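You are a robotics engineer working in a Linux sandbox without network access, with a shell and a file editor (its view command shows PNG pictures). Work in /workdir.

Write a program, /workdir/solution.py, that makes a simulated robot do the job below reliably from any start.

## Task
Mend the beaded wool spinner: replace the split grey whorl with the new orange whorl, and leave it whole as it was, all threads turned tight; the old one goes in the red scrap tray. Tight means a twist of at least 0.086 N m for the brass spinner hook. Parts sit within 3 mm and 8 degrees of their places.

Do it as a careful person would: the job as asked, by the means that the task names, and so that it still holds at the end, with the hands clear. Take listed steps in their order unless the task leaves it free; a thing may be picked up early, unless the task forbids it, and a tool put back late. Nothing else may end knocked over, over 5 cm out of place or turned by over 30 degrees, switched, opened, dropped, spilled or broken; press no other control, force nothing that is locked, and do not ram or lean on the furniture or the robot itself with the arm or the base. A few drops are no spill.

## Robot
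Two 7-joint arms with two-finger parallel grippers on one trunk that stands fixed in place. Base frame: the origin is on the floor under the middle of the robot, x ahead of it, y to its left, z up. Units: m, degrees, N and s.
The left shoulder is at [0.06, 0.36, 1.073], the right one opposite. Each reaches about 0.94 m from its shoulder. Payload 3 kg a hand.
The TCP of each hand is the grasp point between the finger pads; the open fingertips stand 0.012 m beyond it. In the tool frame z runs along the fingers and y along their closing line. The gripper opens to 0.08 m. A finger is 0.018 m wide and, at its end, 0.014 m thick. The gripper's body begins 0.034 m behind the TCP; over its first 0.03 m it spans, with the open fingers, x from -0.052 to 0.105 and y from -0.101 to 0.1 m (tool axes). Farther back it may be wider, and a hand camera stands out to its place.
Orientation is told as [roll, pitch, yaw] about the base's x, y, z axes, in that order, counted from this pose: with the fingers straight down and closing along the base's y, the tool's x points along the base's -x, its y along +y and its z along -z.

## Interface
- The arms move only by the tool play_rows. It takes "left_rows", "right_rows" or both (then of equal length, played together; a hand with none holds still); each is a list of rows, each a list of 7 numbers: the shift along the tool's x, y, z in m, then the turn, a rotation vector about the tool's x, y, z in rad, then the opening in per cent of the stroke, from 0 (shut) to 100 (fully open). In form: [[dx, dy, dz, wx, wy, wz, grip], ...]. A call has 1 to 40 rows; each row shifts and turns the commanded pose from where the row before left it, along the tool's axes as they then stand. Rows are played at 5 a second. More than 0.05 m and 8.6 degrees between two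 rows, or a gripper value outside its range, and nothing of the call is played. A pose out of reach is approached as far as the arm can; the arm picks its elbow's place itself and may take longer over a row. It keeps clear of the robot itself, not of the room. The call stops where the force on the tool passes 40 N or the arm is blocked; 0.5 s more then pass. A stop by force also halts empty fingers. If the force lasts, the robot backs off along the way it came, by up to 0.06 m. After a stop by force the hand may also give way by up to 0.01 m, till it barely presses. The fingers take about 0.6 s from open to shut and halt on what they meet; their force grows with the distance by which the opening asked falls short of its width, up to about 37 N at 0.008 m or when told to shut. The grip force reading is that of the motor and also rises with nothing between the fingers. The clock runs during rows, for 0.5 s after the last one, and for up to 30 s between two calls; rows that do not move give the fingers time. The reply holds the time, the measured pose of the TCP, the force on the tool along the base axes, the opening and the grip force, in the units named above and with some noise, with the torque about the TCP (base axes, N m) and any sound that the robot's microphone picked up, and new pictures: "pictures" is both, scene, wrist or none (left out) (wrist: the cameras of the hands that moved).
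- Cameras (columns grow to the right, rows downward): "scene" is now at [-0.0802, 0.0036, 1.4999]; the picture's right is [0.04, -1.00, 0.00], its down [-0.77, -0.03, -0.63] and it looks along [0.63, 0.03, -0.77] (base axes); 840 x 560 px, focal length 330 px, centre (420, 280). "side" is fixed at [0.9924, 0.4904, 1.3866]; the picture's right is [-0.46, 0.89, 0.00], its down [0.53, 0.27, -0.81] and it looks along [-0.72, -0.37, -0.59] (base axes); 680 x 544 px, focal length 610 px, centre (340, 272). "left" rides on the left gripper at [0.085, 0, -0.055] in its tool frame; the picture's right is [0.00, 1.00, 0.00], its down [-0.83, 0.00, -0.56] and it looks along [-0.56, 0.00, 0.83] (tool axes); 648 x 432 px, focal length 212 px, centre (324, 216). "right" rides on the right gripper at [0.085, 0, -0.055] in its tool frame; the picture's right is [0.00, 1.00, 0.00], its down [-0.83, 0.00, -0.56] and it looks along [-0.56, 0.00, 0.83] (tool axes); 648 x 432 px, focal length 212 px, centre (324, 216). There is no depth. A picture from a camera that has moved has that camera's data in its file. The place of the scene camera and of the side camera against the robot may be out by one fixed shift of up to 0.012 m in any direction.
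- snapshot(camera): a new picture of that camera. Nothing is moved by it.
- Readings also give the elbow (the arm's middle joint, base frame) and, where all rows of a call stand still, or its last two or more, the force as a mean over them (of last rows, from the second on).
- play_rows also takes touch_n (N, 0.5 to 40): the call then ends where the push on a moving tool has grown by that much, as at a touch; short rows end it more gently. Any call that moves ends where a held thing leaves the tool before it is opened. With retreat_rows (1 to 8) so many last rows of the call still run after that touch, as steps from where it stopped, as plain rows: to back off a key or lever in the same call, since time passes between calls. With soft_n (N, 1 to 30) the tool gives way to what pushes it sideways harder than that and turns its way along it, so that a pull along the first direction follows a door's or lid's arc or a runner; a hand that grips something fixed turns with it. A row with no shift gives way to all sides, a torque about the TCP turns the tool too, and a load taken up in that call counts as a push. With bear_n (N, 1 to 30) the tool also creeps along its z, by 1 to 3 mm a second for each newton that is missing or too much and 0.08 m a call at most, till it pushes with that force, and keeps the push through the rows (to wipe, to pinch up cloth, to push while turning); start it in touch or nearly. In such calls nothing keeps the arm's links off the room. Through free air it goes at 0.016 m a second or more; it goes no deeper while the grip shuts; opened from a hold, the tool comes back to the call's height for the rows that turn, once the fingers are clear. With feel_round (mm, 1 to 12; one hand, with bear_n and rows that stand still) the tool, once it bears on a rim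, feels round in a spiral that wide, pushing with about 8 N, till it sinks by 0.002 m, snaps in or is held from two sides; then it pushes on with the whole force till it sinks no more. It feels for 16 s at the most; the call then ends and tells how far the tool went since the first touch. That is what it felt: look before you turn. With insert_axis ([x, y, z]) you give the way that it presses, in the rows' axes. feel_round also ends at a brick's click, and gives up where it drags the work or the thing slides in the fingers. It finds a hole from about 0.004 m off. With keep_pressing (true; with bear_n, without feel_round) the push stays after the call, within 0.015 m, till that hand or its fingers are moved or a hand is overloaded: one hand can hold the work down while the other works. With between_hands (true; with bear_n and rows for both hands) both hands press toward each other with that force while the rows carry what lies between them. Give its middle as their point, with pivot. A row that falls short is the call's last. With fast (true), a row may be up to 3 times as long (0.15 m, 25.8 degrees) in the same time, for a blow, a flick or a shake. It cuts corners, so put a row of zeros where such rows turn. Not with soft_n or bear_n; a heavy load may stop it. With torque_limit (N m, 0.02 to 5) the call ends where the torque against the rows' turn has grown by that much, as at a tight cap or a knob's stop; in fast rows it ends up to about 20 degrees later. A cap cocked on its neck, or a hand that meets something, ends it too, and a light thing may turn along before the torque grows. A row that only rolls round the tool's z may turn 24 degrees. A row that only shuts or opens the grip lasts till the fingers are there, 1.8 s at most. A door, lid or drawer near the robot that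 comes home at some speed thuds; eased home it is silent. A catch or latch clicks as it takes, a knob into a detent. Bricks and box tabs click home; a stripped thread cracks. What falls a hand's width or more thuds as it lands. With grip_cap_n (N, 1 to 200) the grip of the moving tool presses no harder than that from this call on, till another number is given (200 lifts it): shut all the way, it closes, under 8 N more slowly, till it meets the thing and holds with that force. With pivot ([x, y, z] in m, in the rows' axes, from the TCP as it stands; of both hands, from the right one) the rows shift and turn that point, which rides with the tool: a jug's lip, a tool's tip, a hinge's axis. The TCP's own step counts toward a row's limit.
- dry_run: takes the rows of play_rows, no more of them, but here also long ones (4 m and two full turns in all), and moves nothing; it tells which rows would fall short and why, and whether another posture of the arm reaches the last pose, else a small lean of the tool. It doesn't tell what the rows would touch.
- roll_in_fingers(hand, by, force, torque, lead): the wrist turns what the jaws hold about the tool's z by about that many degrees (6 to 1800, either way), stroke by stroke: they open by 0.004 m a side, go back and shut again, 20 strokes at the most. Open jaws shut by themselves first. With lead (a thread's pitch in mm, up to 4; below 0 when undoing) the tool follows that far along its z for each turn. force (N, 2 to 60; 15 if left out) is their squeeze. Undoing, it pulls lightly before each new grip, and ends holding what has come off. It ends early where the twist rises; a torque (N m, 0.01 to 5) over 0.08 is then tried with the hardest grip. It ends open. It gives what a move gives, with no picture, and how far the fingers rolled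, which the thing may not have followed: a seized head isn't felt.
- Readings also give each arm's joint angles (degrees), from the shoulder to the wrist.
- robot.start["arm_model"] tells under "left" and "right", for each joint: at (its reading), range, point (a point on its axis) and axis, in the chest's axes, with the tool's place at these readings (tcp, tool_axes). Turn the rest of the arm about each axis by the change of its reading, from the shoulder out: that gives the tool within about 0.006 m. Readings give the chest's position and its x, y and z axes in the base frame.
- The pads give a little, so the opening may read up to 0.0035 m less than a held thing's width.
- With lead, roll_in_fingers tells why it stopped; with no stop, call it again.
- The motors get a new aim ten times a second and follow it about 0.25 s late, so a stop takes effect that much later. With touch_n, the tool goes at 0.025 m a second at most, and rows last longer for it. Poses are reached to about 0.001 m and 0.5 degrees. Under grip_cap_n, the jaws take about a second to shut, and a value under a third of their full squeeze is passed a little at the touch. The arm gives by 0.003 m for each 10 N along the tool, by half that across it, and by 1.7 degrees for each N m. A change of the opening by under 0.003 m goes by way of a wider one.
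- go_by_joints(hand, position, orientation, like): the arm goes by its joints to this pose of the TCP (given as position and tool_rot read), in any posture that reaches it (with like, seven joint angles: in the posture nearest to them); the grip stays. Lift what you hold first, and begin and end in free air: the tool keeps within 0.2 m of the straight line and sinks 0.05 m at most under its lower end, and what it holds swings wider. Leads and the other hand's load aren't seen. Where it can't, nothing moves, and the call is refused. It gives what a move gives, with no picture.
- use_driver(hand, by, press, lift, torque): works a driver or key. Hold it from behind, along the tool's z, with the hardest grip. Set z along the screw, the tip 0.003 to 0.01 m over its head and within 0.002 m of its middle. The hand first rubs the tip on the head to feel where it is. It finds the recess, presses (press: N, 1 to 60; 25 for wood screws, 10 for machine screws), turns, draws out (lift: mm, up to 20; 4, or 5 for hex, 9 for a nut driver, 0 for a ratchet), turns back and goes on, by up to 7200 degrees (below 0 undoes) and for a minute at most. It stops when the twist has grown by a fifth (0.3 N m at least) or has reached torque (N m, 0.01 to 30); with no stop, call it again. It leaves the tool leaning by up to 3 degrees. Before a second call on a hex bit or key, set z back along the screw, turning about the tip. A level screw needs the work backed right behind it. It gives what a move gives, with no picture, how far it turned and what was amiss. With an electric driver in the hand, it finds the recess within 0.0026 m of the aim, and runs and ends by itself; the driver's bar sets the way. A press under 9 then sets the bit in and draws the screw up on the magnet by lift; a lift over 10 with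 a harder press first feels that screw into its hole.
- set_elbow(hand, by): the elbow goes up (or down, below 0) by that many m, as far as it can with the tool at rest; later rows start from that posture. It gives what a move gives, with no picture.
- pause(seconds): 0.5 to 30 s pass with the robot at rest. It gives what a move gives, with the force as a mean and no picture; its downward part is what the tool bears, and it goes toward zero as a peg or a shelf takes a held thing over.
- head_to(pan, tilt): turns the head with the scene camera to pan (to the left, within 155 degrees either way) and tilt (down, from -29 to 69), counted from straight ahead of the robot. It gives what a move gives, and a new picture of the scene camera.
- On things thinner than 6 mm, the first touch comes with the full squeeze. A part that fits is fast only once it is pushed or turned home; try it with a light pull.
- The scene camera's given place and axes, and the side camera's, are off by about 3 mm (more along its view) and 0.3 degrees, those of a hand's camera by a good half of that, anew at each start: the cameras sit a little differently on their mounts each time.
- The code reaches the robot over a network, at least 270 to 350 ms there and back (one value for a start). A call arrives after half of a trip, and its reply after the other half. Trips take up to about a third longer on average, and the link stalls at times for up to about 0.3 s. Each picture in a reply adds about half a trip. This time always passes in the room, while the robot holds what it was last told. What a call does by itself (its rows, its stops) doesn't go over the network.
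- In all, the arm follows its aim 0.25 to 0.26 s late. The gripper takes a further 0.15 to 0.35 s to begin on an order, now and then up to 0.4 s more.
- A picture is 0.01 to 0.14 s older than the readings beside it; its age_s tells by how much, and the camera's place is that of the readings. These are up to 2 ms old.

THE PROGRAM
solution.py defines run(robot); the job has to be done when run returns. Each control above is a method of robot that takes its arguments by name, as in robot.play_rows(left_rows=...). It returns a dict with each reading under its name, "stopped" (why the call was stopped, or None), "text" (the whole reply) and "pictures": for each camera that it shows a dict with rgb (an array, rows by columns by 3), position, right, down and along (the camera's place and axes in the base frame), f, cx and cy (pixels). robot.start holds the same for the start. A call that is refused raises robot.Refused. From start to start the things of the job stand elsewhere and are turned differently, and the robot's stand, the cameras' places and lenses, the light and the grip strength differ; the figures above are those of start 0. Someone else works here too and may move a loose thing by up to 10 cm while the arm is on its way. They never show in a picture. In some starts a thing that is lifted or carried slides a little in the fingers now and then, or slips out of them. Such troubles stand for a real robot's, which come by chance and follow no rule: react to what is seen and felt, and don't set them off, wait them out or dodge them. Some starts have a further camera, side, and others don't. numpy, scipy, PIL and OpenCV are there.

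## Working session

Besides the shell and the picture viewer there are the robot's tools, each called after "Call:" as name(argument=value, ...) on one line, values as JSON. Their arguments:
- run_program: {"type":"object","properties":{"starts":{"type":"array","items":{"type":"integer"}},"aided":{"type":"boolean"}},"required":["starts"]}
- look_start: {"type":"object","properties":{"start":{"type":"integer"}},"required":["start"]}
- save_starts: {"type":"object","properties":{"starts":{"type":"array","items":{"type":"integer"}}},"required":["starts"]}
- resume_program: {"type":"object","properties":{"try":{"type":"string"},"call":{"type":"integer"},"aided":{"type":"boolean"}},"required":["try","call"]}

Start 0 reads:
time: 0.0
left_position: [0.5097, 0.4092, 1.1217]
left_tool_rot: [0.0, 0.0, 0.0]
left_contact_force: [-0.1, -0.7, 0.2]
left_moment: [0.02, 0.03, -0.02]
left_gripper_width: 0.0799
left_finger_force: 0.0
left_joint angles: [-4.8, -18.5, -1.3, 130.9, -0.4, 67.6, -5.9]
left_elbow: [0.0396, 0.3583, 1.3995]
right_position: [0.407, -0.0542, 1.1007]
right_tool_rot: [0.0, 0.0, 0.0]
right_contact_force: [-0.1, 0.3, 0.9]
right_moment: [-0.01, 0.0, -0.01]
right_gripper_width: 0.0802
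right_finger_force: 0.1
right_joint angles: [32.3, -16.1, 8.4, 131.6, 2.6, 64.4, 39.3]
right_elbow: [0.0455, -0.3531, 1.3995]
chest position: [-0.0, -0.0, 1.073]
chest axes: [[1.0, 0.0, 0.0], [0.0, 1.0, 0.0], [0.0, 0.0, 1.0]]
head pan, tilt: [2.5, 50.8]
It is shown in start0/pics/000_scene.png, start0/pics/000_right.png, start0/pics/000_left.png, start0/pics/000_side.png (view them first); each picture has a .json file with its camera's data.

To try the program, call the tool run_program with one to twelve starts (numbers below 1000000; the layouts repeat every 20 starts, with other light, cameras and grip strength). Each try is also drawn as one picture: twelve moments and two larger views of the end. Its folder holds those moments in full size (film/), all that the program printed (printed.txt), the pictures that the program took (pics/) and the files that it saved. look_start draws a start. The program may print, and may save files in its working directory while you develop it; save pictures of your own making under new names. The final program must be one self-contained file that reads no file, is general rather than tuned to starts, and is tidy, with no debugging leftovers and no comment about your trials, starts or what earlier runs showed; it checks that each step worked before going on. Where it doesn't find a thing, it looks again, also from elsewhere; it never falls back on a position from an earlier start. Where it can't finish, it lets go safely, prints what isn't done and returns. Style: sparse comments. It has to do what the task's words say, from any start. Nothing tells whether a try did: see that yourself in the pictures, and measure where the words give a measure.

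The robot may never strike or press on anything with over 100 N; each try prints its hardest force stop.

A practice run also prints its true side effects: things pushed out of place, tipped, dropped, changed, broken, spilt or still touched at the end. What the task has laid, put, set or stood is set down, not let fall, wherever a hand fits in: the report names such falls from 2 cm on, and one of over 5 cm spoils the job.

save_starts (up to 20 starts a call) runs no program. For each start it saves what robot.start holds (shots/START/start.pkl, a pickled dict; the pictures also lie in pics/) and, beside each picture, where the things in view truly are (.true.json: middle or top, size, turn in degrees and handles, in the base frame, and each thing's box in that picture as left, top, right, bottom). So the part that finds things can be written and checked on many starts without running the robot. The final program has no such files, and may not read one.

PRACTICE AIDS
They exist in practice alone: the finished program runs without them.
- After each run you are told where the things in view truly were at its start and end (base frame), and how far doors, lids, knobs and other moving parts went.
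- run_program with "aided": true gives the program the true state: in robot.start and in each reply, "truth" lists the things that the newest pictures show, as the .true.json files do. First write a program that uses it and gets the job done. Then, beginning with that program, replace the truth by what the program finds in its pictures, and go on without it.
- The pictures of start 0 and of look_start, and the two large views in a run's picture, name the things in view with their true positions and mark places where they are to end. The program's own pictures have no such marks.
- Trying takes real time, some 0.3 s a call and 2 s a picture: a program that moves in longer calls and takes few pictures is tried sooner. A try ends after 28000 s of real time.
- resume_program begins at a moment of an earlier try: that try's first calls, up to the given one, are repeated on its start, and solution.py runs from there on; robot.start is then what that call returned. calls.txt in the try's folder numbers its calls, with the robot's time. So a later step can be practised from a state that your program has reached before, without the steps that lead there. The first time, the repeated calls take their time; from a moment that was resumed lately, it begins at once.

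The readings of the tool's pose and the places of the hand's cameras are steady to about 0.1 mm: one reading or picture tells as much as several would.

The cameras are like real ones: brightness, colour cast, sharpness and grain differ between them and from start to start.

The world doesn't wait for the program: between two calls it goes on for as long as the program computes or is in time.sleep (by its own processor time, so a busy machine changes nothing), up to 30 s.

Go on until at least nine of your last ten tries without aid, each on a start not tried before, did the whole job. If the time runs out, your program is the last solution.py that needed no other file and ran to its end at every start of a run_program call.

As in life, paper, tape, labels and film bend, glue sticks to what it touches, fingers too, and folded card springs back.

```bash
cd /workdir; ls -laR . | head -50; for f in start0/pics/*.json; do echo $f; cat $f; echo; done; nproc; python3 -V; pip list 2>/dev/null
```

```text
.:
total 16
drwxr-xr-x  4 agent agent 4096 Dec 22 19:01 .
drwxr-xr-x 22 root  root  4096 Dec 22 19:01 ..
drwxr-xr-x  2 agent agent 4096 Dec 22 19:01 pics
drwxr-xr-x  3 agent agent 4096 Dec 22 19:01 start0

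./pics:
total 8
drwxr-xr-x 2 agent agent 4096 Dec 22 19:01 .
drwxr-xr-x 4 agent agent 4096 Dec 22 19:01 ..

./start0:
total 12
drwxr-xr-x 3 agent agent 4096 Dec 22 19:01 .
drwxr-xr-x 4 agent agent 4096 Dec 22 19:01 ..
drwxr-xr-x 2 agent agent 4096 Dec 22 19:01 pics

./start0/pics:
total 1728
drwxr-xr-x 2 agent agent   4096 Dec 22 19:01 .
drwxr-xr-x 3 agent agent   4096 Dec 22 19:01 ..
-rw-r--r-- 1 agent agent    195 Jan  1  1970 000_left.json
-rw-r--r-- 1 agent agent 338324 Jan  1  1970 000_left.png
-rw-r--r-- 1 agent agent    196 Jan  1  1970 000_right.json
-rw-r--r-- 1 agent agent 325997 Jan  1  1970 000_right.png
-rw-r--r-- 1 agent agent    199 Jan  1  1970 000_scene.json
-rw-r--r-- 1 agent agent 591153 Jan  1  1970 000_scene.png
-rw-r--r-- 1 agent agent    198 Jan  1  1970 000_side.json
-rw-r--r-- 1 agent agent 482309 Jan  1  1970 000_side.png
start0/pics/000_left.json
{"position": [0.4255, 0.4097, 1.1766], "right": [0.0001, 1.0, 0.0005], "down": [0.8268, -0.0004, 0.5625], "along": [0.5625, 0.0003, -0.8268], "f": 212.4, "cx": 324.0, "cy": 216.0, "age_s": 0.047}
start0/pics/000_right.json
{"position": [0.3223, -0.054, 1.1555], "right": [-0.0002, 1.0, 0.0006], "down": [0.8267, -0.0002, 0.5628], "along": [0.5628, 0.0007, -0.8267], "f": 212.4, "cx": 324.0, "cy": 216.0, "age_s": 0.049}
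start0/pics/000_scene.json
{"position": [-0.0802, 0.0036, 1.4999], "right": [0.0432, -0.9991, 0.0], "down": [-0.7737, -0.0335, -0.6327], "along": [0.6321, 0.0273, -0.7744], "f": 330.1, "cx": 420.0, "cy": 280.0, "age_s": 0.023}
start0/pics/000_side.json
{"position": [0.9924, 0.4904, 1.3866], "right": [-0.4554, 0.8903, 0.0], "down": [0.5268, 0.2695, -0.8061], "along": [-0.7177, -0.3671, -0.5917], "f": 610.4, "cx": 340.0, "cy": 272.0, "age_s": 0.054}
2
Python 3.13.15
```

View /workdir/start0/pics/000_scene.png

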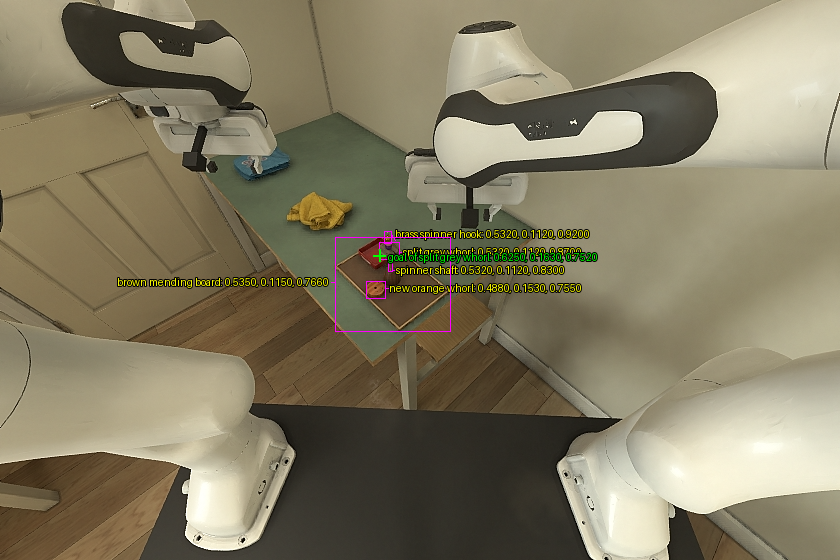

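View /workdir/start0/pics/000_right.png

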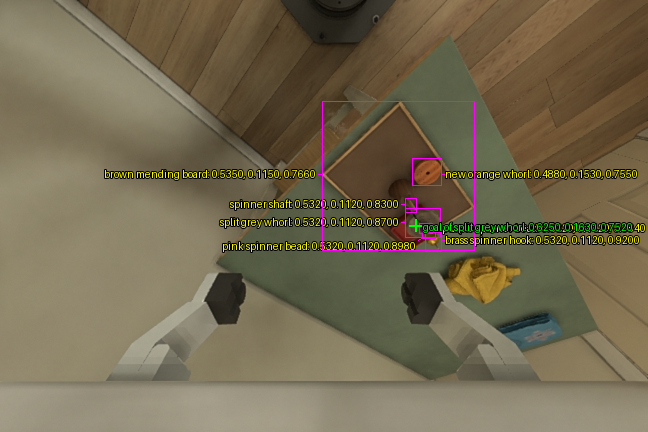

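View /workdir/start0/pics/000_left.png

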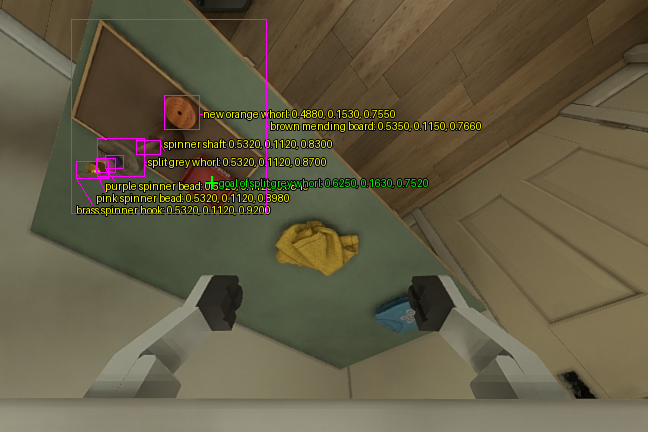

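View /workdir/start0/pics/000_side.png

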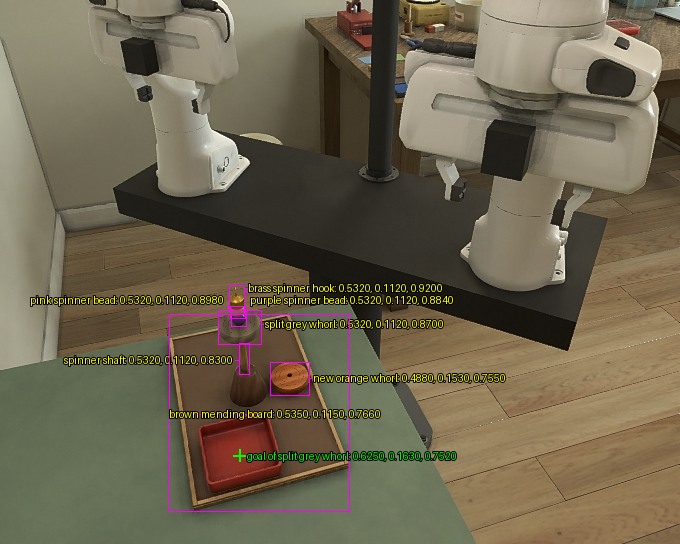

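Call:
save_starts(starts=[0,1,2,3,4,5,6,7,8,9,10,11,12,13,14,15,16,17,18,19])

```text
shots/0: start.pkl, pics/000_scene.true.json, pics/000_right.true.json, pics/000_left.true.json, pics/000_side.true.json
shots/1: start.pkl, pics/000_scene.true.json, pics/000_right.true.json, pics/000_left.true.json, pics/000_side.true.json
shots/2: start.pkl, pics/000_scene.true.json, pics/000_right.true.json, pics/000_left.true.json, pics/000_side.true.json
shots/3: start.pkl, pics/000_scene.true.json, pics/000_right.true.json, pics/000_left.true.json, pics/000_side.true.json
shots/4: start.pkl, pics/000_scene.true.json, pics/000_right.true.json, pics/000_left.true.json, pics/000_side.true.json
shots/5: start.pkl, pics/000_scene.true.json, pics/000_right.true.json, pics/000_left.true.json, pics/000_side.true.json
shots/6: start.pkl, pics/000_scene.true.json, pics/000_right.true.json, pics/000_left.true.json, pics/000_side.true.json
shots/7: start.pkl, pics/000_scene.true.json, pics/000_right.true.json, pics/000_left.true.json, pics/000_side.true.json
shots/8: start.pkl, pics/000_scene.true.json, pics/000_right.true.json, pics/000_left.true.json, pics/000_side.true.json
shots/9: start.pkl, pics/000_scene.true.json, pics/000_right.true.json, pics/000_left.true.json, pics/000_side.true.json
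shots/10: start.pkl, pics/000_scene.true.json, pics/000_right.true.json, pics/000_left.true.json, pics/000_side.true.json
shots/11: start.pkl, pics/000_scene.true.json, pics/000_right.true.json, pics/000_left.true.json, pics/000_side.true.json
shots/12: start.pkl, pics/000_scene.true.json, pics/000_right.true.json, pics/000_left.true.json, pics/000_side.true.json
shots/13: start.pkl, pics/000_scene.true.json, pics/000_right.true.json, pics/000_left.true.json, pics/000_side.true.json
shots/14: start.pkl, pics/000_scene.true.json, pics/000_right.true.json, pics/000_left.true.json, pics/000_side.true.json
shots/15: start.pkl, pics/000_scene.true.json, pics/000_right.true.json, pics/000_left.true.json, pics/000_side.true.json
shots/16: start.pkl, pics/000_scene.true.json, pics/000_right.true.json, pics/000_left.true.json, pics/000_side.true.json
shots/17: start.pkl, pics/000_scene.true.json, pics/000_right.true.json, pics/000_left.true.json, pics/000_side.true.json
shots/18: start.pkl, pics/000_scene.true.json, pics/000_right.true.json, pics/000_left.true.json, pics/000_side.true.json
shots/19: start.pkl, pics/000_scene.true.json, pics/000_right.true.json, pics/000_left.true.json, pics/000_side.true.json
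```

```bash
cd /workdir; ls shots/0 shots/0/pics; cat shots/0/pics/000_side.true.json; echo; python3 -c "
import pickle
s=pickle.load(open('shots/0/start.pkl','rb'))
for k,v in s.items():
    if k=='pictures':
        for c,p in v.items(): print(c,{kk:(vv if kk!='rgb' else vv.shape) for kk,vv in p.items()})
    else: print(repr(k),v)
"; python3 -c "
import numpy, scipy, cv2, PIL; print(numpy.__version__, scipy.__version__, cv2.__version__, PIL.__version__)"
```

```text
shots/0:
pics
start.pkl

shots/0/pics:
000_left.json
000_left.png
000_left.true.json
000_right.json
000_right.png
000_right.true.json
000_scene.json
000_scene.png
000_scene.true.json
000_side.json
000_side.png
000_side.true.json
{"time_s": 0.0, "things": [{"name": "new orange whorl", "centre": [0.488, 0.153, 0.755], "size": [0.054, 0.054, 0.014], "yaw": 140.0, "tilt": 0, "foot_top_z": [0.748, 0.762], "box": [270, 362, 309, 395]}, {"name": "purple spinner bead", "centre": [0.532, 0.112, 0.884], "size": [0.019, 0.019, 0.014], "yaw": -135.0, "tilt": 0, "foot_top_z": [0.877, 0.891], "box": [231, 314, 246, 326]}, {"name": "pink spinner bead", "centre": [0.532, 0.112, 0.898], "size": [0.019, 0.019, 0.014], "yaw": -135.0, "tilt": 0, "foot_top_z": [0.891, 0.905], "box": [230, 306, 245, 318]}, {"name": "brass spinner hook", "centre": [0.532, 0.112, 0.92], "size": [0.018, 0.018, 0.03], "yaw": -135.0, "tilt": 0, "foot_top_z": [0.905, 0.935], "box": [229, 285, 244, 310]}, {"name": "split grey whorl", "centre": [0.532, 0.112, 0.87], "size": [0.054, 0.054, 0.014], "yaw": -135.0, "tilt": 0, "foot_top_z": [0.863, 0.877], "box": [218, 310, 261, 344]}, {"name": "red scrap tray inside", "top": [0.625, 0.163, 0.752], "size": [0.082, 0.082], "yaw": -135.0}, {"name": "spinner shaft", "centre": [0.532, 0.112, 0.83], "size": [0.02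, 0.02, 0.164], "yaw": -135.0, "tilt": 0, "foot_top_z": [0.748, 0.912], "box": [239, 343, 249, 374]}, {"name": "brown mending board", "centre": [0.535, 0.115, 0.766], "size": [0.3, 0.19, 0.052], "yaw": -135.0, "tilt": 0, "foot_top_z": [0.74, 0.792], "box": [169, 314, 349, 511]}]}
'stopped' None
'text' time: 0.0
left_position: [0.5097, 0.4092, 1.1217]
left_tool_rot: [0.0, 0.0, 0.0]
left_contact_force: [-0.1, -0.7, 0.2]
left_moment: [0.02, 0.03, -0.02]
left_gripper_width: 0.0799
left_finger_force: 0.0
left_joint angles: [-4.8, -18.5, -1.3, 130.9, -0.4, 67.6, -5.9]
left_elbow: [0.0396, 0.3583, 1.3995]
right_position: [0.407, -0.0542, 1.1007]
right_tool_rot: [0.0, 0.0, 0.0]
right_contact_force: [-0.1, 0.3, 0.9]
right_moment: [-0.01, 0.0, -0.01]
right_gripper_width: 0.0802
right_finger_force: 0.1
right_joint angles: [32.3, -16.1, 8.4, 131.6, 2.6, 64.4, 39.3]
right_elbow: [0.0455, -0.3531, 1.3995]
chest position: [-0.0, -0.0, 1.073]
chest axes: [[1.0, 0.0, 0.0], [0.0, 1.0, 0.0], [0.0, 0.0, 1.0]]
head pan, tilt: [2.5, 50.8]
'time' 0.0
'left_position' [0.5097, 0.4092, 1.1217]
'left_tool_rot' [0.0, 0.0, 0.0]
'left_contact_force' [-0.1, -0.7, 0.2]
'left_moment' [0.02, 0.03, -0.02]
'left_gripper_width' 0.0799
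'left_finger_force' 0.0
'left_joint angles' [-4.8, -18.5, -1.3, 130.9, -0.4, 67.6, -5.9]
'left_elbow' [0.0396, 0.3583, 1.3995]
'right_position' [0.407, -0.0542, 1.1007]
'right_tool_rot' [0.0, 0.0, 0.0]
'right_contact_force' [-0.1, 0.3, 0.9]
'right_moment' [-0.01, 0.0, -0.01]
'right_gripper_width' 0.0802
'right_finger_force' 0.1
'right_joint angles' [32.3, -16.1, 8.4, 131.6, 2.6, 64.4, 39.3]
'right_elbow' [0.0455, -0.3531, 1.3995]
'chest position' [-0.0, -0.0, 1.073]
'chest axes' [[1.0, 0.0, 0.0], [0.0, 1.0, 0.0], [0.0, 0.0, 1.0]]
'head pan, tilt' [2.5, 50.8]
scene {'position': array([-0.0802,  0.0036,  1.4999]), 'right': array([ 0.0432, -0.9991,  0.    ]), 'down': array([-0.7737, -0.0335, -0.6327]), 'along': array([ 0.6321,  0.0273, -0.7744]), 'f': 330.1, 'cx': 420.0, 'cy': 280.0, 'age_s': 0.023, 'rgb': (560, 840, 3)}
right {'position': array([ 0.3223, -0.054 ,  1.1555]), 'right': array([-2.e-04,  1.e+00,  6.e-04]), 'down': array([ 8.267e-01, -2.000e-04,  5.628e-01]), 'along': array([ 5.628e-01,  7.000e-04, -8.267e-01]), 'f': 212.4, 'cx': 324.0, 'cy': 216.0, 'age_s': 0.049, 'rgb': (432, 648, 3)}
left {'position': array([0.4255, 0.4097, 1.1766]), 'right': array([1.e-04, 1.e+00, 5.e-04]), 'down': array([ 8.268e-01, -4.000e-04,  5.625e-01]), 'along': array([ 5.625e-01,  3.000e-04, -8.268e-01]), 'f': 212.4, 'cx': 324.0, 'cy': 216.0, 'age_s': 0.047, 'rgb': (432, 648, 3)}
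side {'position': array([0.9924, 0.4904, 1.3866]), 'right': array([-0.4554,  0.8903,  0.    ]), 'down': array([ 0.5268,  0.2695, -0.8061]), 'along': array([-0.7177, -0.3671, -0.5917]), 'f': 610.4, 'cx': 340.0, 'cy': 272.0, 'age_s': 0.054, 'rgb': (544, 680, 3)}
'arm_model' {'left': {'at': [-4.84, -18.46, -1.27, 130.91, -0.43, 67.55, -5.89], 'range': [[-164.0, 164.0], [-99.0, 99.0], [-164.0, 164.0], [6.0, 174.0], [-164.0, 164.0], [-33.0, 179.0], [-209.0, 119.0]], 'point': [[0.06, 0.36, 0.0], [0.06, 0.36, 0.0], [-0.0397, 0.3516, 0.2997], [0.0381, 0.36, 0.3259], [0.4224, 0.4002, 0.2555], [0.4224, 0.4002, 0.2555], [0.5099, 0.4092, 0.1485]], 'axis': [[0.0, 0.0, -1.0], [-0.0844, 0.9964, 0.0], [0.3155, 0.0267, -0.9485], [-0.1054, 0.9944, -0.007], [-0.9194, -0.0947, 0.3819], [-0.1025, 0.9947, 0.0], [0.0, 0.0, 1.0]], 'slides': [False, False, False, False, False, False, False], 'tcp': [0.5099, 0.4092, 0.0485], 'tool_axes': [[-1.0, 0.0001, 0.0], [0.0001, 1.0, 0.0], [0.0, 0.0, -1.0]]}, 'right': {'at': [32.34, -16.11, 8.41, 131.56, 2.58, 64.41, 39.31], 'range': [[-164.0, 164.0], [-99.0, 99.0], [-164.0, 164.0], [6.0, 174.0], [-164.0, 164.0], [-33.0, 179.0], [-209.0, 119.0]], 'point': [[0.06, -0.36, 0.0], [0.06, -0.36, 0.0], [-0.0141, -0.4069, 0.3036], [0.0457, -0.3548, 0.3262], [0.3389, -0.1099, 0.2347], [0.3389, -0.1099, 0.2347], [0.4069, -0.0542, 0.1277]], 'axis': [[0.0, 0.0, 1.0], [-0.535, 0.8449, 0.0], [-0.2344, -0.1484, 0.9607], [-0.6479, 0.7606, -0.0406], [0.6978, 0.5714, -0.432], [-0.6335, 0.7737, 0.0001], [-0.0001, 0.0, -1.0]], 'slides': [False, False, False, False, False, False, False], 'tcp': [0.4069, -0.0542, 0.0277], 'tool_axes': [[-1.0, 0.0, 0.0001], [0.0, 1.0, 0.0], [-0.0001, 0.0, -1.0]]}}
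2.3.5 1.16.1 4.12.0 12.3.0
```

```bash
cd /workdir; cat > summ.py <<'E'
import pickle, json, glob
for i in range(20):
    s=pickle.load(open(f'shots/{i}/start.pkl','rb'))
    T={}
    for f in glob.glob(f'shots/{i}/pics/*.true.json'):
        for t in json.load(open(f))['things']: T[t['name']]=t
    print('==',i,list(s['pictures']),s['left_position'],s['left_tool_rot'],s['right_position'],s['right_tool_rot'],s['chest position'],s['head pan, tilt'], [round(p['f']) for p in s['pictures'].values()])
    for n,t in sorted(T.items()):
        print('   ',n,t.get('centre',t.get('top')),t['size'],t['yaw'],t.get('foot_top_z'))
E
python3 summ.py
```

```text
== 0 ['scene', 'right', 'left', 'side'] [0.5097, 0.4092, 1.1217] [0.0, 0.0, 0.0] [0.407, -0.0542, 1.1007] [0.0, 0.0, 0.0] [-0.0, -0.0, 1.073] [2.5, 50.8] [330, 212, 212, 610]
    brass spinner hook [0.532, 0.112, 0.92] [0.018, 0.018, 0.03] -135.0 [0.905, 0.935]
    brown mending board [0.535, 0.115, 0.766] [0.3, 0.19, 0.052] -135.0 [0.74, 0.792]
    new orange whorl [0.488, 0.153, 0.755] [0.054, 0.054, 0.014] 140.0 [0.748, 0.762]
    pink spinner bead [0.532, 0.112, 0.898] [0.019, 0.019, 0.014] -135.0 [0.891, 0.905]
    purple spinner bead [0.532, 0.112, 0.884] [0.019, 0.019, 0.014] -135.0 [0.877, 0.891]
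    red scrap tray inside [0.625, 0.163, 0.752] [0.082, 0.082] -135.0 None
    spinner shaft [0.532, 0.112, 0.83] [0.02, 0.02, 0.164] -135.0 [0.748, 0.912]
    split grey whorl [0.532, 0.112, 0.87] [0.054, 0.054, 0.014] -135.0 [0.863, 0.877]
== 1 ['scene', 'right', 'left', 'side'] [0.5333, 0.1832, 1.0757] [0.0, 0.0, 0.0] [0.4707, -0.2348, 1.1496] [0.0, 0.0, 0.0] [0.0, 0.0002, 1.0729] [3.3, 46.6] [392, 212, 212, 747]
    brass spinner hook [0.567, 0.006, 0.92] [0.018, 0.018, 0.03] -135.0 [0.905, 0.935]
    brown mending board [0.571, 0.009, 0.766] [0.3, 0.19, 0.052] -135.0 [0.74, 0.792]
    new orange whorl [0.591, -0.062, 0.756] [0.054, 0.054, 0.014] -66.0 [0.748, 0.765]
    pink spinner bead [0.567, 0.006, 0.898] [0.019, 0.019, 0.014] -135.0 [0.891, 0.905]
    purple spinner bead [0.567, 0.006, 0.884] [0.019, 0.019, 0.014] -135.0 [0.877, 0.891]
    red scrap tray [0.66, 0.057, 0.759] [0.09, 0.09, 0.022] -135.0 [0.748, 0.77]
    red scrap tray inside [0.66, 0.057, 0.752] [0.082, 0.082] -135.0 None
    spinner shaft [0.567, 0.006, 0.83] [0.02, 0.02, 0.164] -135.0 [0.748, 0.912]
    split grey whorl [0.567, 0.006, 0.87] [0.054, 0.054, 0.014] -135.0 [0.863, 0.877]
== 2 ['scene', 'right', 'left', 'side'] [0.4725, 0.2606, 1.1664] [0.0, 0.0, 0.0] [0.4955, -0.1857, 1.1668] [0.0, 0.0, 0.0] [0.0001, 0.0, 1.0729] [0.5, 49.9] [419, 212, 212, 690]
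    brass spinner hook [0.532, 0.041, 0.92] [0.018, 0.018, 0.03] -135.0 [0.905, 0.935]
    new orange whorl [0.455, -0.037, 0.755] [0.054, 0.054, 0.014] -79.0 [0.748, 0.762]
    pink spinner bead [0.532, 0.041, 0.898] [0.019, 0.019, 0.014] -135.0 [0.891, 0.905]
    purple spinner bead [0.532, 0.041, 0.884] [0.019, 0.019, 0.014] -135.0 [0.877, 0.891]
    red scrap tray inside [0.625, 0.092, 0.752] [0.082, 0.082] -135.0 None
    spinner shaft [0.532, 0.041, 0.83] [0.02, 0.02, 0.164] -135.0 [0.748, 0.912]
    split grey whorl [0.532, 0.041, 0.87] [0.054, 0.054, 0.014] -135.0 [0.863, 0.877]
== 3 ['scene', 'right', 'left', 'side'] [0.5358, 0.2073, 1.0915] [0.0, 0.0, 0.0] [0.5793, -0.2708, 1.1189] [0.0, 0.0, 0.0] [-0.0001, -0.0002, 1.0729] [-6.2, 49.6] [377, 212, 212, 679]
    brass spinner hook [0.567, 0.006, 0.92] [0.018, 0.018, 0.03] -135.0 [0.905, 0.935]
    brown mending board [0.571, 0.009, 0.766] [0.3, 0.19, 0.052] -135.0 [0.74, 0.792]
    new orange whorl [0.507, -0.026, 0.755] [0.054, 0.054, 0.014] 162.0 [0.748, 0.762]
    pink spinner bead [0.567, 0.006, 0.898] [0.019, 0.019, 0.014] -135.0 [0.891, 0.905]
    purple spinner bead [0.567, 0.006, 0.884] [0.019, 0.019, 0.014] -135.0 [0.877, 0.891]
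    red scrap tray [0.66, 0.057, 0.759] [0.09, 0.09, 0.022] -135.0 [0.748, 0.77]
    red scrap tray inside [0.66, 0.057, 0.752] [0.082, 0.082] -135.0 None
    spinner shaft [0.567, 0.006, 0.83] [0.02, 0.02, 0.164] -135.0 [0.748, 0.912]
    split grey whorl [0.567, 0.006, 0.87] [0.054, 0.054, 0.014] -135.0 [0.863, 0.877]
== 4 ['scene', 'right', 'left', 'side'] [0.477, 0.1906, 1.1176] [0.0, 0.0, 0.0] [0.5422, -0.2953, 1.0974] [0.0, 0.0, 0.0] [0.0001, -0.0002, 1.0731] [-4.4, 46.6] [376, 212, 212, 598]
    brass spinner hook [0.567, 0.006, 0.92] [0.018, 0.018, 0.03] -135.0 [0.905, 0.935]
    brown mending board [0.571, 0.009, 0.766] [0.3, 0.19, 0.052] -135.0 [0.74, 0.792]
    new orange whorl [0.557, -0.097, 0.756] [0.054, 0.054, 0.014] -91.0 [0.747, 0.765]
    pink spinner bead [0.567, 0.006, 0.898] [0.019, 0.019, 0.014] -135.0 [0.891, 0.905]
    purple spinner bead [0.567, 0.006, 0.884] [0.019, 0.019, 0.014] -135.0 [0.877, 0.891]
    red scrap tray [0.66, 0.057, 0.759] [0.09, 0.09, 0.022] -135.0 [0.748, 0.77]
    red scrap tray inside [0.66, 0.057, 0.752] [0.082, 0.082] -135.0 None
    spinner shaft [0.567, 0.006, 0.83] [0.02, 0.02, 0.164] -135.0 [0.748, 0.912]
    split grey whorl [0.567, 0.006, 0.87] [0.054, 0.054, 0.014] -135.0 [0.863, 0.877]
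== 5 ['scene', 'right', 'left', 'side'] [0.595, 0.3093, 1.0897] [0.0, 0.0, 0.0] [0.5703, -0.1997, 1.0755] [0.0, 0.0, 0.0] [-0.0, 0.0002, 1.0729] [2.0, 45.5] [350, 212, 212, 747]
    brass spinner hook [0.602, 0.041, 0.92] [0.018, 0.018, 0.03] -135.0 [0.905, 0.935]
    brown mending board [0.606, 0.045, 0.766] [0.3, 0.19, 0.052] -135.0 [0.74, 0.792]
    new orange whorl [0.588, 0.118, 0.756] [0.054, 0.054, 0.014] 13.0 [0.747, 0.765]
    pink spinner bead [0.602, 0.041, 0.898] [0.019, 0.019, 0.014] -135.0 [0.891, 0.905]
    purple spinner bead [0.602, 0.041, 0.884] [0.019, 0.019, 0.014] -135.0 [0.877, 0.891]
    red scrap tray [0.696, 0.092, 0.759] [0.09, 0.09, 0.022] -135.0 [0.748, 0.77]
    red scrap tray inside [0.696, 0.092, 0.752] [0.082, 0.082] -135.0 None
    spinner shaft [0.602, 0.041, 0.83] [0.02, 0.02, 0.164] -135.0 [0.748, 0.912]
    split grey whorl [0.602, 0.041, 0.87] [0.054, 0.054, 0.014] -135.0 [0.863, 0.877]Traceback (most recent call last):
  File "/workdir/summ.py", line 9, in <module>
    print('   ',n,t.get('centre',t.get('top')),t['size'],t['yaw'],t.get('foot_top_z'))
                                               ~^^^^^^^^
KeyError: 'size'
```

```bash
cd /workdir; cat > summ.py <<'E'
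import pickle, json, glob
for i in range(20):
    s=pickle.load(open(f'shots/{i}/start.pkl','rb'))
    T={}
    for f in glob.glob(f'shots/{i}/pics/*.true.json'):
        for t in json.load(open(f))['things']: T[t['name']]=t
    print('==',i,len(s['pictures']),s['left_position'],s['right_position'],s['head pan, tilt'], [round(p['f']) for p in s['pictures'].values()])
    print('   ',' | '.join(f"{n.replace('spinner ','')} {t.get('centre',t.get('top'))} {t.get('yaw')} {t.get('tilt','')}" for n,t in sorted(T.items()) if 'inside' not in n))
    for n,t in T.items():
        if 'size' not in t: print(t)
E
python3 summ.py
```

```text
== 0 4 [0.5097, 0.4092, 1.1217] [0.407, -0.0542, 1.1007] [2.5, 50.8] [330, 212, 212, 610]
    brass hook [0.532, 0.112, 0.92] -135.0 0 | brown mending board [0.535, 0.115, 0.766] -135.0 0 | new orange whorl [0.488, 0.153, 0.755] 140.0 0 | pink bead [0.532, 0.112, 0.898] -135.0 0 | purple bead [0.532, 0.112, 0.884] -135.0 0 | shaft [0.532, 0.112, 0.83] -135.0 0 | split grey whorl [0.532, 0.112, 0.87] -135.0 0
== 1 4 [0.5333, 0.1832, 1.0757] [0.4707, -0.2348, 1.1496] [3.3, 46.6] [392, 212, 212, 747]
    brass hook [0.567, 0.006, 0.92] -135.0 0 | brown mending board [0.571, 0.009, 0.766] -135.0 0 | new orange whorl [0.591, -0.062, 0.756] -66.0 3 | pink bead [0.567, 0.006, 0.898] -135.0 0 | purple bead [0.567, 0.006, 0.884] -135.0 0 | red scrap tray [0.66, 0.057, 0.759] -135.0 0 | shaft [0.567, 0.006, 0.83] -135.0 0 | split grey whorl [0.567, 0.006, 0.87] -135.0 0
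== 2 4 [0.4725, 0.2606, 1.1664] [0.4955, -0.1857, 1.1668] [0.5, 49.9] [419, 212, 212, 690]
    brass hook [0.532, 0.041, 0.92] -135.0 0 | new orange whorl [0.455, -0.037, 0.755] -79.0 0 | pink bead [0.532, 0.041, 0.898] -135.0 0 | purple bead [0.532, 0.041, 0.884] -135.0 0 | shaft [0.532, 0.041, 0.83] -135.0 0 | split grey whorl [0.532, 0.041, 0.87] -135.0 0
== 3 4 [0.5358, 0.2073, 1.0915] [0.5793, -0.2708, 1.1189] [-6.2, 49.6] [377, 212, 212, 679]
    brass hook [0.567, 0.006, 0.92] -135.0 0 | brown mending board [0.571, 0.009, 0.766] -135.0 0 | new orange whorl [0.507, -0.026, 0.755] 162.0 0 | pink bead [0.567, 0.006, 0.898] -135.0 0 | purple bead [0.567, 0.006, 0.884] -135.0 0 | red scrap tray [0.66, 0.057, 0.759] -135.0 0 | shaft [0.567, 0.006, 0.83] -135.0 0 | split grey whorl [0.567, 0.006, 0.87] -135.0 0
== 4 4 [0.477, 0.1906, 1.1176] [0.5422, -0.2953, 1.0974] [-4.4, 46.6] [376, 212, 212, 598]
    brass hook [0.567, 0.006, 0.92] -135.0 0 | brown mending board [0.571, 0.009, 0.766] -135.0 0 | new orange whorl [0.557, -0.097, 0.756] -91.0 3 | pink bead [0.567, 0.006, 0.898] -135.0 0 | purple bead [0.567, 0.006, 0.884] -135.0 0 | red scrap tray [0.66, 0.057, 0.759] -135.0 0 | shaft [0.567, 0.006, 0.83] -135.0 0 | split grey whorl [0.567, 0.006, 0.87] -135.0 0
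== 5 4 [0.595, 0.3093, 1.0897] [0.5703, -0.1997, 1.0755] [2.0, 45.5] [350, 212, 212, 747]
    brass hook [0.602, 0.041, 0.92] -135.0 0 | brown mending board [0.606, 0.045, 0.766] -135.0 0 | new orange whorl [0.588, 0.118, 0.756] 13.0 3 | pink bead [0.602, 0.041, 0.898] -135.0 0 | purple bead [0.602, 0.041, 0.884] -135.0 0 | red scrap tray [0.696, 0.092, 0.759] -135.0 0 | shaft [0.602, 0.041, 0.83] -135.0 0 | split grey whorl [0.602, 0.041, 0.87] -135.0 0 | yellow beaded t-shirt [0.883, 0.308, 0.762] None 
{'name': 'yellow beaded t-shirt', 'centre': [0.883, 0.308, 0.762], 'corners': [[0.824, 0.238, 0.773], [0.947, 0.22, 0.748], [0.945, 0.396, 0.753], [0.846, 0.422, 0.75]], 'top_z': 0.801, 'own_corners': [[0.811, 0.315, 0.756], [0.836, 0.336, 0.741], [0.865, 0.285, 0.741], [0.918, 0.419, 0.741]], 'lies_open': 0.23, 'neck': [0.919, 0.295, 0.744], 'box': [284, 225, 372, 282]}
== 6 4 [0.483, 0.2707, 1.0989] [0.5259, -0.1895, 1.1629] [8.9, 49.3] [338, 212, 212, 613]
    brass hook [0.567, 0.006, 0.92] -135.0 0 | brown mending board [0.571, 0.009, 0.766] -135.0 0 | new orange whorl [0.484, 0.012, 0.755] -71.0 0 | pink bead [0.567, 0.006, 0.898] -135.0 0 | purple bead [0.567, 0.006, 0.884] -135.0 0 | red scrap tray [0.637, 0.061, 0.761] 94.0 1 | shaft [0.567, 0.006, 0.83] -135.0 0 | split grey whorl [0.567, 0.006, 0.87] -135.0 0
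== 7 4 [0.4732, 0.2217, 1.1115] [0.5041, -0.2013, 1.1171] [4.1, 44.9] [375, 212, 212, 747]
    brass hook [0.673, -0.03, 0.92] -135.0 0 | brown mending board [0.677, -0.026, 0.766] -135.0 0 | new orange whorl [0.602, -0.012, 0.755] 56.0 0 | pink bead [0.673, -0.03, 0.898] -135.0 0 | purple bead [0.673, -0.03, 0.884] -135.0 0 | shaft [0.673, -0.03, 0.83] -135.0 0 | split grey whorl [0.673, -0.03, 0.87] -135.0 0
== 8 4 [0.6449, 0.2481, 1.1464] [0.5706, -0.296, 1.1167] [2.5, 46.0] [315, 212, 212, 747]
    brass hook [0.602, -0.03, 0.92] -135.0 0 | new orange whorl [0.548, -0.005, 0.755] 150.0 0 | pink bead [0.602, -0.03, 0.898] -135.0 0 | purple bead [0.602, -0.03, 0.884] -135.0 0 | red scrap tray [0.668, 0.034, 0.759] -41.0 0 | shaft [0.602, -0.03, 0.83] -135.0 0 | split grey whorl [0.602, -0.03, 0.87] -135.0 0
== 9 4 [0.6028, 0.2634, 1.148] [0.5297, -0.2931, 1.1722] [-6.0, 44.6] [431, 212, 212, 640]
    brass hook [0.602, -0.03, 0.92] -135.0 0 | new orange whorl [0.623, -0.1, 0.756] -88.0 3 | pink bead [0.602, -0.03, 0.898] -135.0 0 | purple bead [0.602, -0.03, 0.884] -135.0 0 | shaft [0.602, -0.03, 0.83] -135.0 0 | split grey whorl [0.602, -0.03, 0.87] -135.0 0
== 10 4 [0.5709, 0.322, 1.1003] [0.5098, -0.1411, 1.0932] [7.1, 45.9] [340, 212, 212, 747]
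    brass hook [0.602, 0.112, 0.92] -135.0 0 | brown mending board [0.606, 0.115, 0.766] -135.0 0 | new orange whorl [0.595, 0.012, 0.756] -175.0 3 | pink bead [0.602, 0.112, 0.898] -135.0 0 | purple bead [0.602, 0.112, 0.884] -135.0 0 | red scrap tray [0.696, 0.163, 0.759] -135.0 0 | shaft [0.602, 0.112, 0.83] -135.0 0 | split grey whorl [0.602, 0.112, 0.87] -135.0 0
== 11 4 [0.5405, 0.3726, 1.1736] [0.675, -0.1308, 1.1084] [-10.5, 55.0] [380, 212, 212, 747]
    brass hook [0.602, 0.112, 0.92] -135.0 0 | brown mending board [0.606, 0.115, 0.766] -135.0 0 | new orange whorl [0.618, 0.049, 0.755] 35.0 0 | pink bead [0.602, 0.112, 0.898] -135.0 0 | purple bead [0.602, 0.112, 0.884] -135.0 0 | shaft [0.602, 0.112, 0.83] -135.0 0 | split grey whorl [0.602, 0.112, 0.87] -135.0 0
== 12 4 [0.5256, 0.0911, 1.1667] [0.4454, -0.2959, 1.1437] [-14.0, 48.0] [419, 212, 212, 747]
    brass hook [0.638, -0.065, 0.92] -135.0 0 | new orange whorl [0.525, -0.099, 0.755] 40.0 0 | pink bead [0.638, -0.065, 0.898] -135.0 0 | purple bead [0.638, -0.065, 0.884] -135.0 0 | red scrap tray [0.611, -0.146, 0.759] -139.0 0 | shaft [0.638, -0.065, 0.83] -135.0 0 | split grey whorl [0.638, -0.065, 0.87] -135.0 0
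== 13 4 [0.5619, 0.3441, 1.0888] [0.6009, -0.2073, 1.1743] [6.6, 49.0] [380, 212, 212, 747]
    brass hook [0.567, 0.076, 0.92] -135.0 0 | brown mending board [0.571, 0.08, 0.766] -135.0 0 | new orange whorl [0.453, 0.054, 0.756] 79.0 3 | pink bead [0.567, 0.076, 0.898] -135.0 0 | purple bead [0.567, 0.076, 0.884] -135.0 0 | red scrap tray [0.66, 0.127, 0.759] -135.0 0 | shaft [0.567, 0.076, 0.83] -135.0 0 | split grey whorl [0.567, 0.076, 0.87] -135.0 0 | yellow beaded t-shirt [0.848, 0.344, 0.762] None 
{'name': 'yellow beaded t-shirt', 'centre': [0.848, 0.344, 0.762], 'corners': [[0.788, 0.274, 0.773], [0.912, 0.255, 0.748], [0.91, 0.432, 0.753], [0.811, 0.458, 0.75]], 'top_z': 0.801, 'own_corners': [[0.776, 0.351, 0.756], [0.801, 0.371, 0.741], [0.83, 0.321, 0.741], [0.883, 0.454, 0.741]], 'lies_open': 0.23, 'neck': [0.884, 0.33, 0.744], 'box': [284, 223, 372, 281]}
== 14 4 [0.5909, 0.2916, 1.159] [0.6212, -0.185, 1.1006] [-1.1, 47.8] [332, 212, 212, 747]
    brass hook [0.602, 0.041, 0.92] -135.0 0 | brown mending board [0.606, 0.045, 0.766] -135.0 0 | new orange whorl [0.509, 0.037, 0.755] 31.0 0 | pink bead [0.602, 0.041, 0.898] -135.0 0 | purple bead [0.602, 0.041, 0.884] -135.0 0 | red scrap tray [0.696, 0.092, 0.759] -135.0 0 | shaft [0.602, 0.041, 0.83] -135.0 0 | split grey whorl [0.602, 0.041, 0.87] -135.0 0
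== 15 4 [0.5766, 0.367, 1.1037] [0.6003, -0.1562, 1.1522] [5.7, 48.9] [340, 212, 212, 747]
    brass hook [0.567, 0.076, 0.92] -135.0 0 | new orange whorl [0.45, 0.039, 0.755] -4.0 0 | pink bead [0.567, 0.076, 0.898] -135.0 0 | purple bead [0.567, 0.076, 0.884] -135.0 0 | red scrap tray [0.648, 0.107, 0.759] 50.0 0 | shaft [0.567, 0.076, 0.83] -135.0 0 | split grey whorl [0.567, 0.076, 0.87] -135.0 0 | yellow beaded t-shirt [0.848, 0.344, 0.762] None 
{'name': 'yellow beaded t-shirt', 'centre': [0.848, 0.344, 0.762], 'corners': [[0.788, 0.274, 0.773], [0.912, 0.255, 0.748], [0.91, 0.432, 0.753], [0.811, 0.458, 0.75]], 'top_z': 0.801, 'own_corners': [[0.776, 0.351, 0.756], [0.801, 0.371, 0.741], [0.83, 0.321, 0.741], [0.883, 0.454, 0.741]], 'lies_open': 0.23, 'neck': [0.884, 0.33, 0.744], 'box': [275, 213, 363, 272]}
== 16 4 [0.4957, 0.4008, 1.0868] [0.495, -0.1363, 1.1721] [14.8, 49.2] [327, 212, 212, 712]
    brass hook [0.602, 0.112, 0.92] -135.0 0 | new orange whorl [0.518, 0.058, 0.755] -123.0 0 | pink bead [0.602, 0.112, 0.898] -135.0 0 | purple bead [0.602, 0.112, 0.884] -135.0 0 | shaft [0.602, 0.112, 0.83] -135.0 0 | split grey whorl [0.602, 0.112, 0.87] -135.0 0
== 17 4 [0.5995, 0.3009, 1.1234] [0.534, -0.1791, 1.084] [2.3, 45.3] [411, 212, 212, 665]
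    brass hook [0.638, 0.076, 0.92] -135.0 0 | brown mending board [0.641, 0.08, 0.766] -135.0 0 | new orange whorl [0.549, 0.021, 0.755] 120.0 0 | pink bead [0.638, 0.076, 0.898] -135.0 0 | purple bead [0.638, 0.076, 0.884] -135.0 0 | red scrap tray [0.731, 0.127, 0.759] -135.0 0 | shaft [0.638, 0.076, 0.83] -135.0 0 | split grey whorl [0.638, 0.076, 0.87] -135.0 0
== 18 4 [0.5085, 0.2399, 1.1658] [0.6082, -0.2574, 1.1] [-4.0, 40.9] [430, 212, 212, 747]
    brass hook [0.747, -0.045, 0.92] -90.0 0 | brown mending board [0.747, -0.04, 0.766] -90.0 0 | new orange whorl [0.688, -0.031, 0.755] 82.0 0 | pink bead [0.747, -0.045, 0.898] -90.0 0 | purple bead [0.747, -0.045, 0.884] -90.0 0 | shaft [0.747, -0.045, 0.83] -90.0 0 | split grey whorl [0.747, -0.045, 0.87] -90.0 0
== 19 4 [0.5961, 0.1799, 1.1821] [0.5474, -0.2599, 1.1132] [-4.1, 43.9] [391, 212, 212, 747]
    brass hook [0.638, 0.006, 0.92] -135.0 0 | new orange whorl [0.645, -0.164, 0.747] -82.0 0 | pink bead [0.638, 0.006, 0.898] -135.0 0 | purple bead [0.638, 0.006, 0.884] -135.0 0 | red scrap tray [0.674, 0.094, 0.759] 125.0 0 | shaft [0.638, 0.006, 0.83] -135.0 0 | split grey whorl [0.638, 0.006, 0.87] -135.0 0
```

```bash
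cd /workdir; cat > mont.py <<'E'
import pickle, json, glob, numpy as np, cv2
tiles=[]
for i in range(20):
    s=pickle.load(open(f'shots/{i}/start.pkl','rb'))
    im=cv2.resize(s['pictures']['scene']['rgb'],(420,280),interpolation=cv2.INTER_AREA).copy()
    cv2.putText(im,str(i),(5,20),0,0.7,(255,255,0),2)
    tiles.append(im)
M=np.vstack([np.hstack(tiles[r*4:r*4+4]) for r in range(5)])
cv2.imwrite('pics/m_scene.png',M[:,:,::-1])
tiles=[]
for i in range(20):
    s=pickle.load(open(f'shots/{i}/start.pkl','rb'))
    if 'side' not in s['pictures']: continue
    p=s['pictures']['side']
    T={t['name']:t for t in json.load(open(f'shots/{i}/pics/000_side.true.json'))['things']}
    if 'split grey whorl' not in T: continue
    b=T['split grey whorl']['box']; cx=(b[0]+b[2])//2; cy=(b[1]+b[3])//2+20
    im=cv2.getRectSubPix(p['rgb'],(140,140),(cx,cy))
    im=cv2.resize(im,(420,420),interpolation=cv2.INTER_CUBIC)
    cv2.putText(im,str(i),(5,20),0,0.7,(255,255,0),2)
    tiles.append(im)
tiles=tiles[:12]
M=np.vstack([np.hstack(tiles[r*4:r*4+4]) for r in range(len(tiles)//4)])
cv2.imwrite('pics/m_side.png',M[:,:,::-1])
E
python3 mont.py
```

```text
(no output)
```

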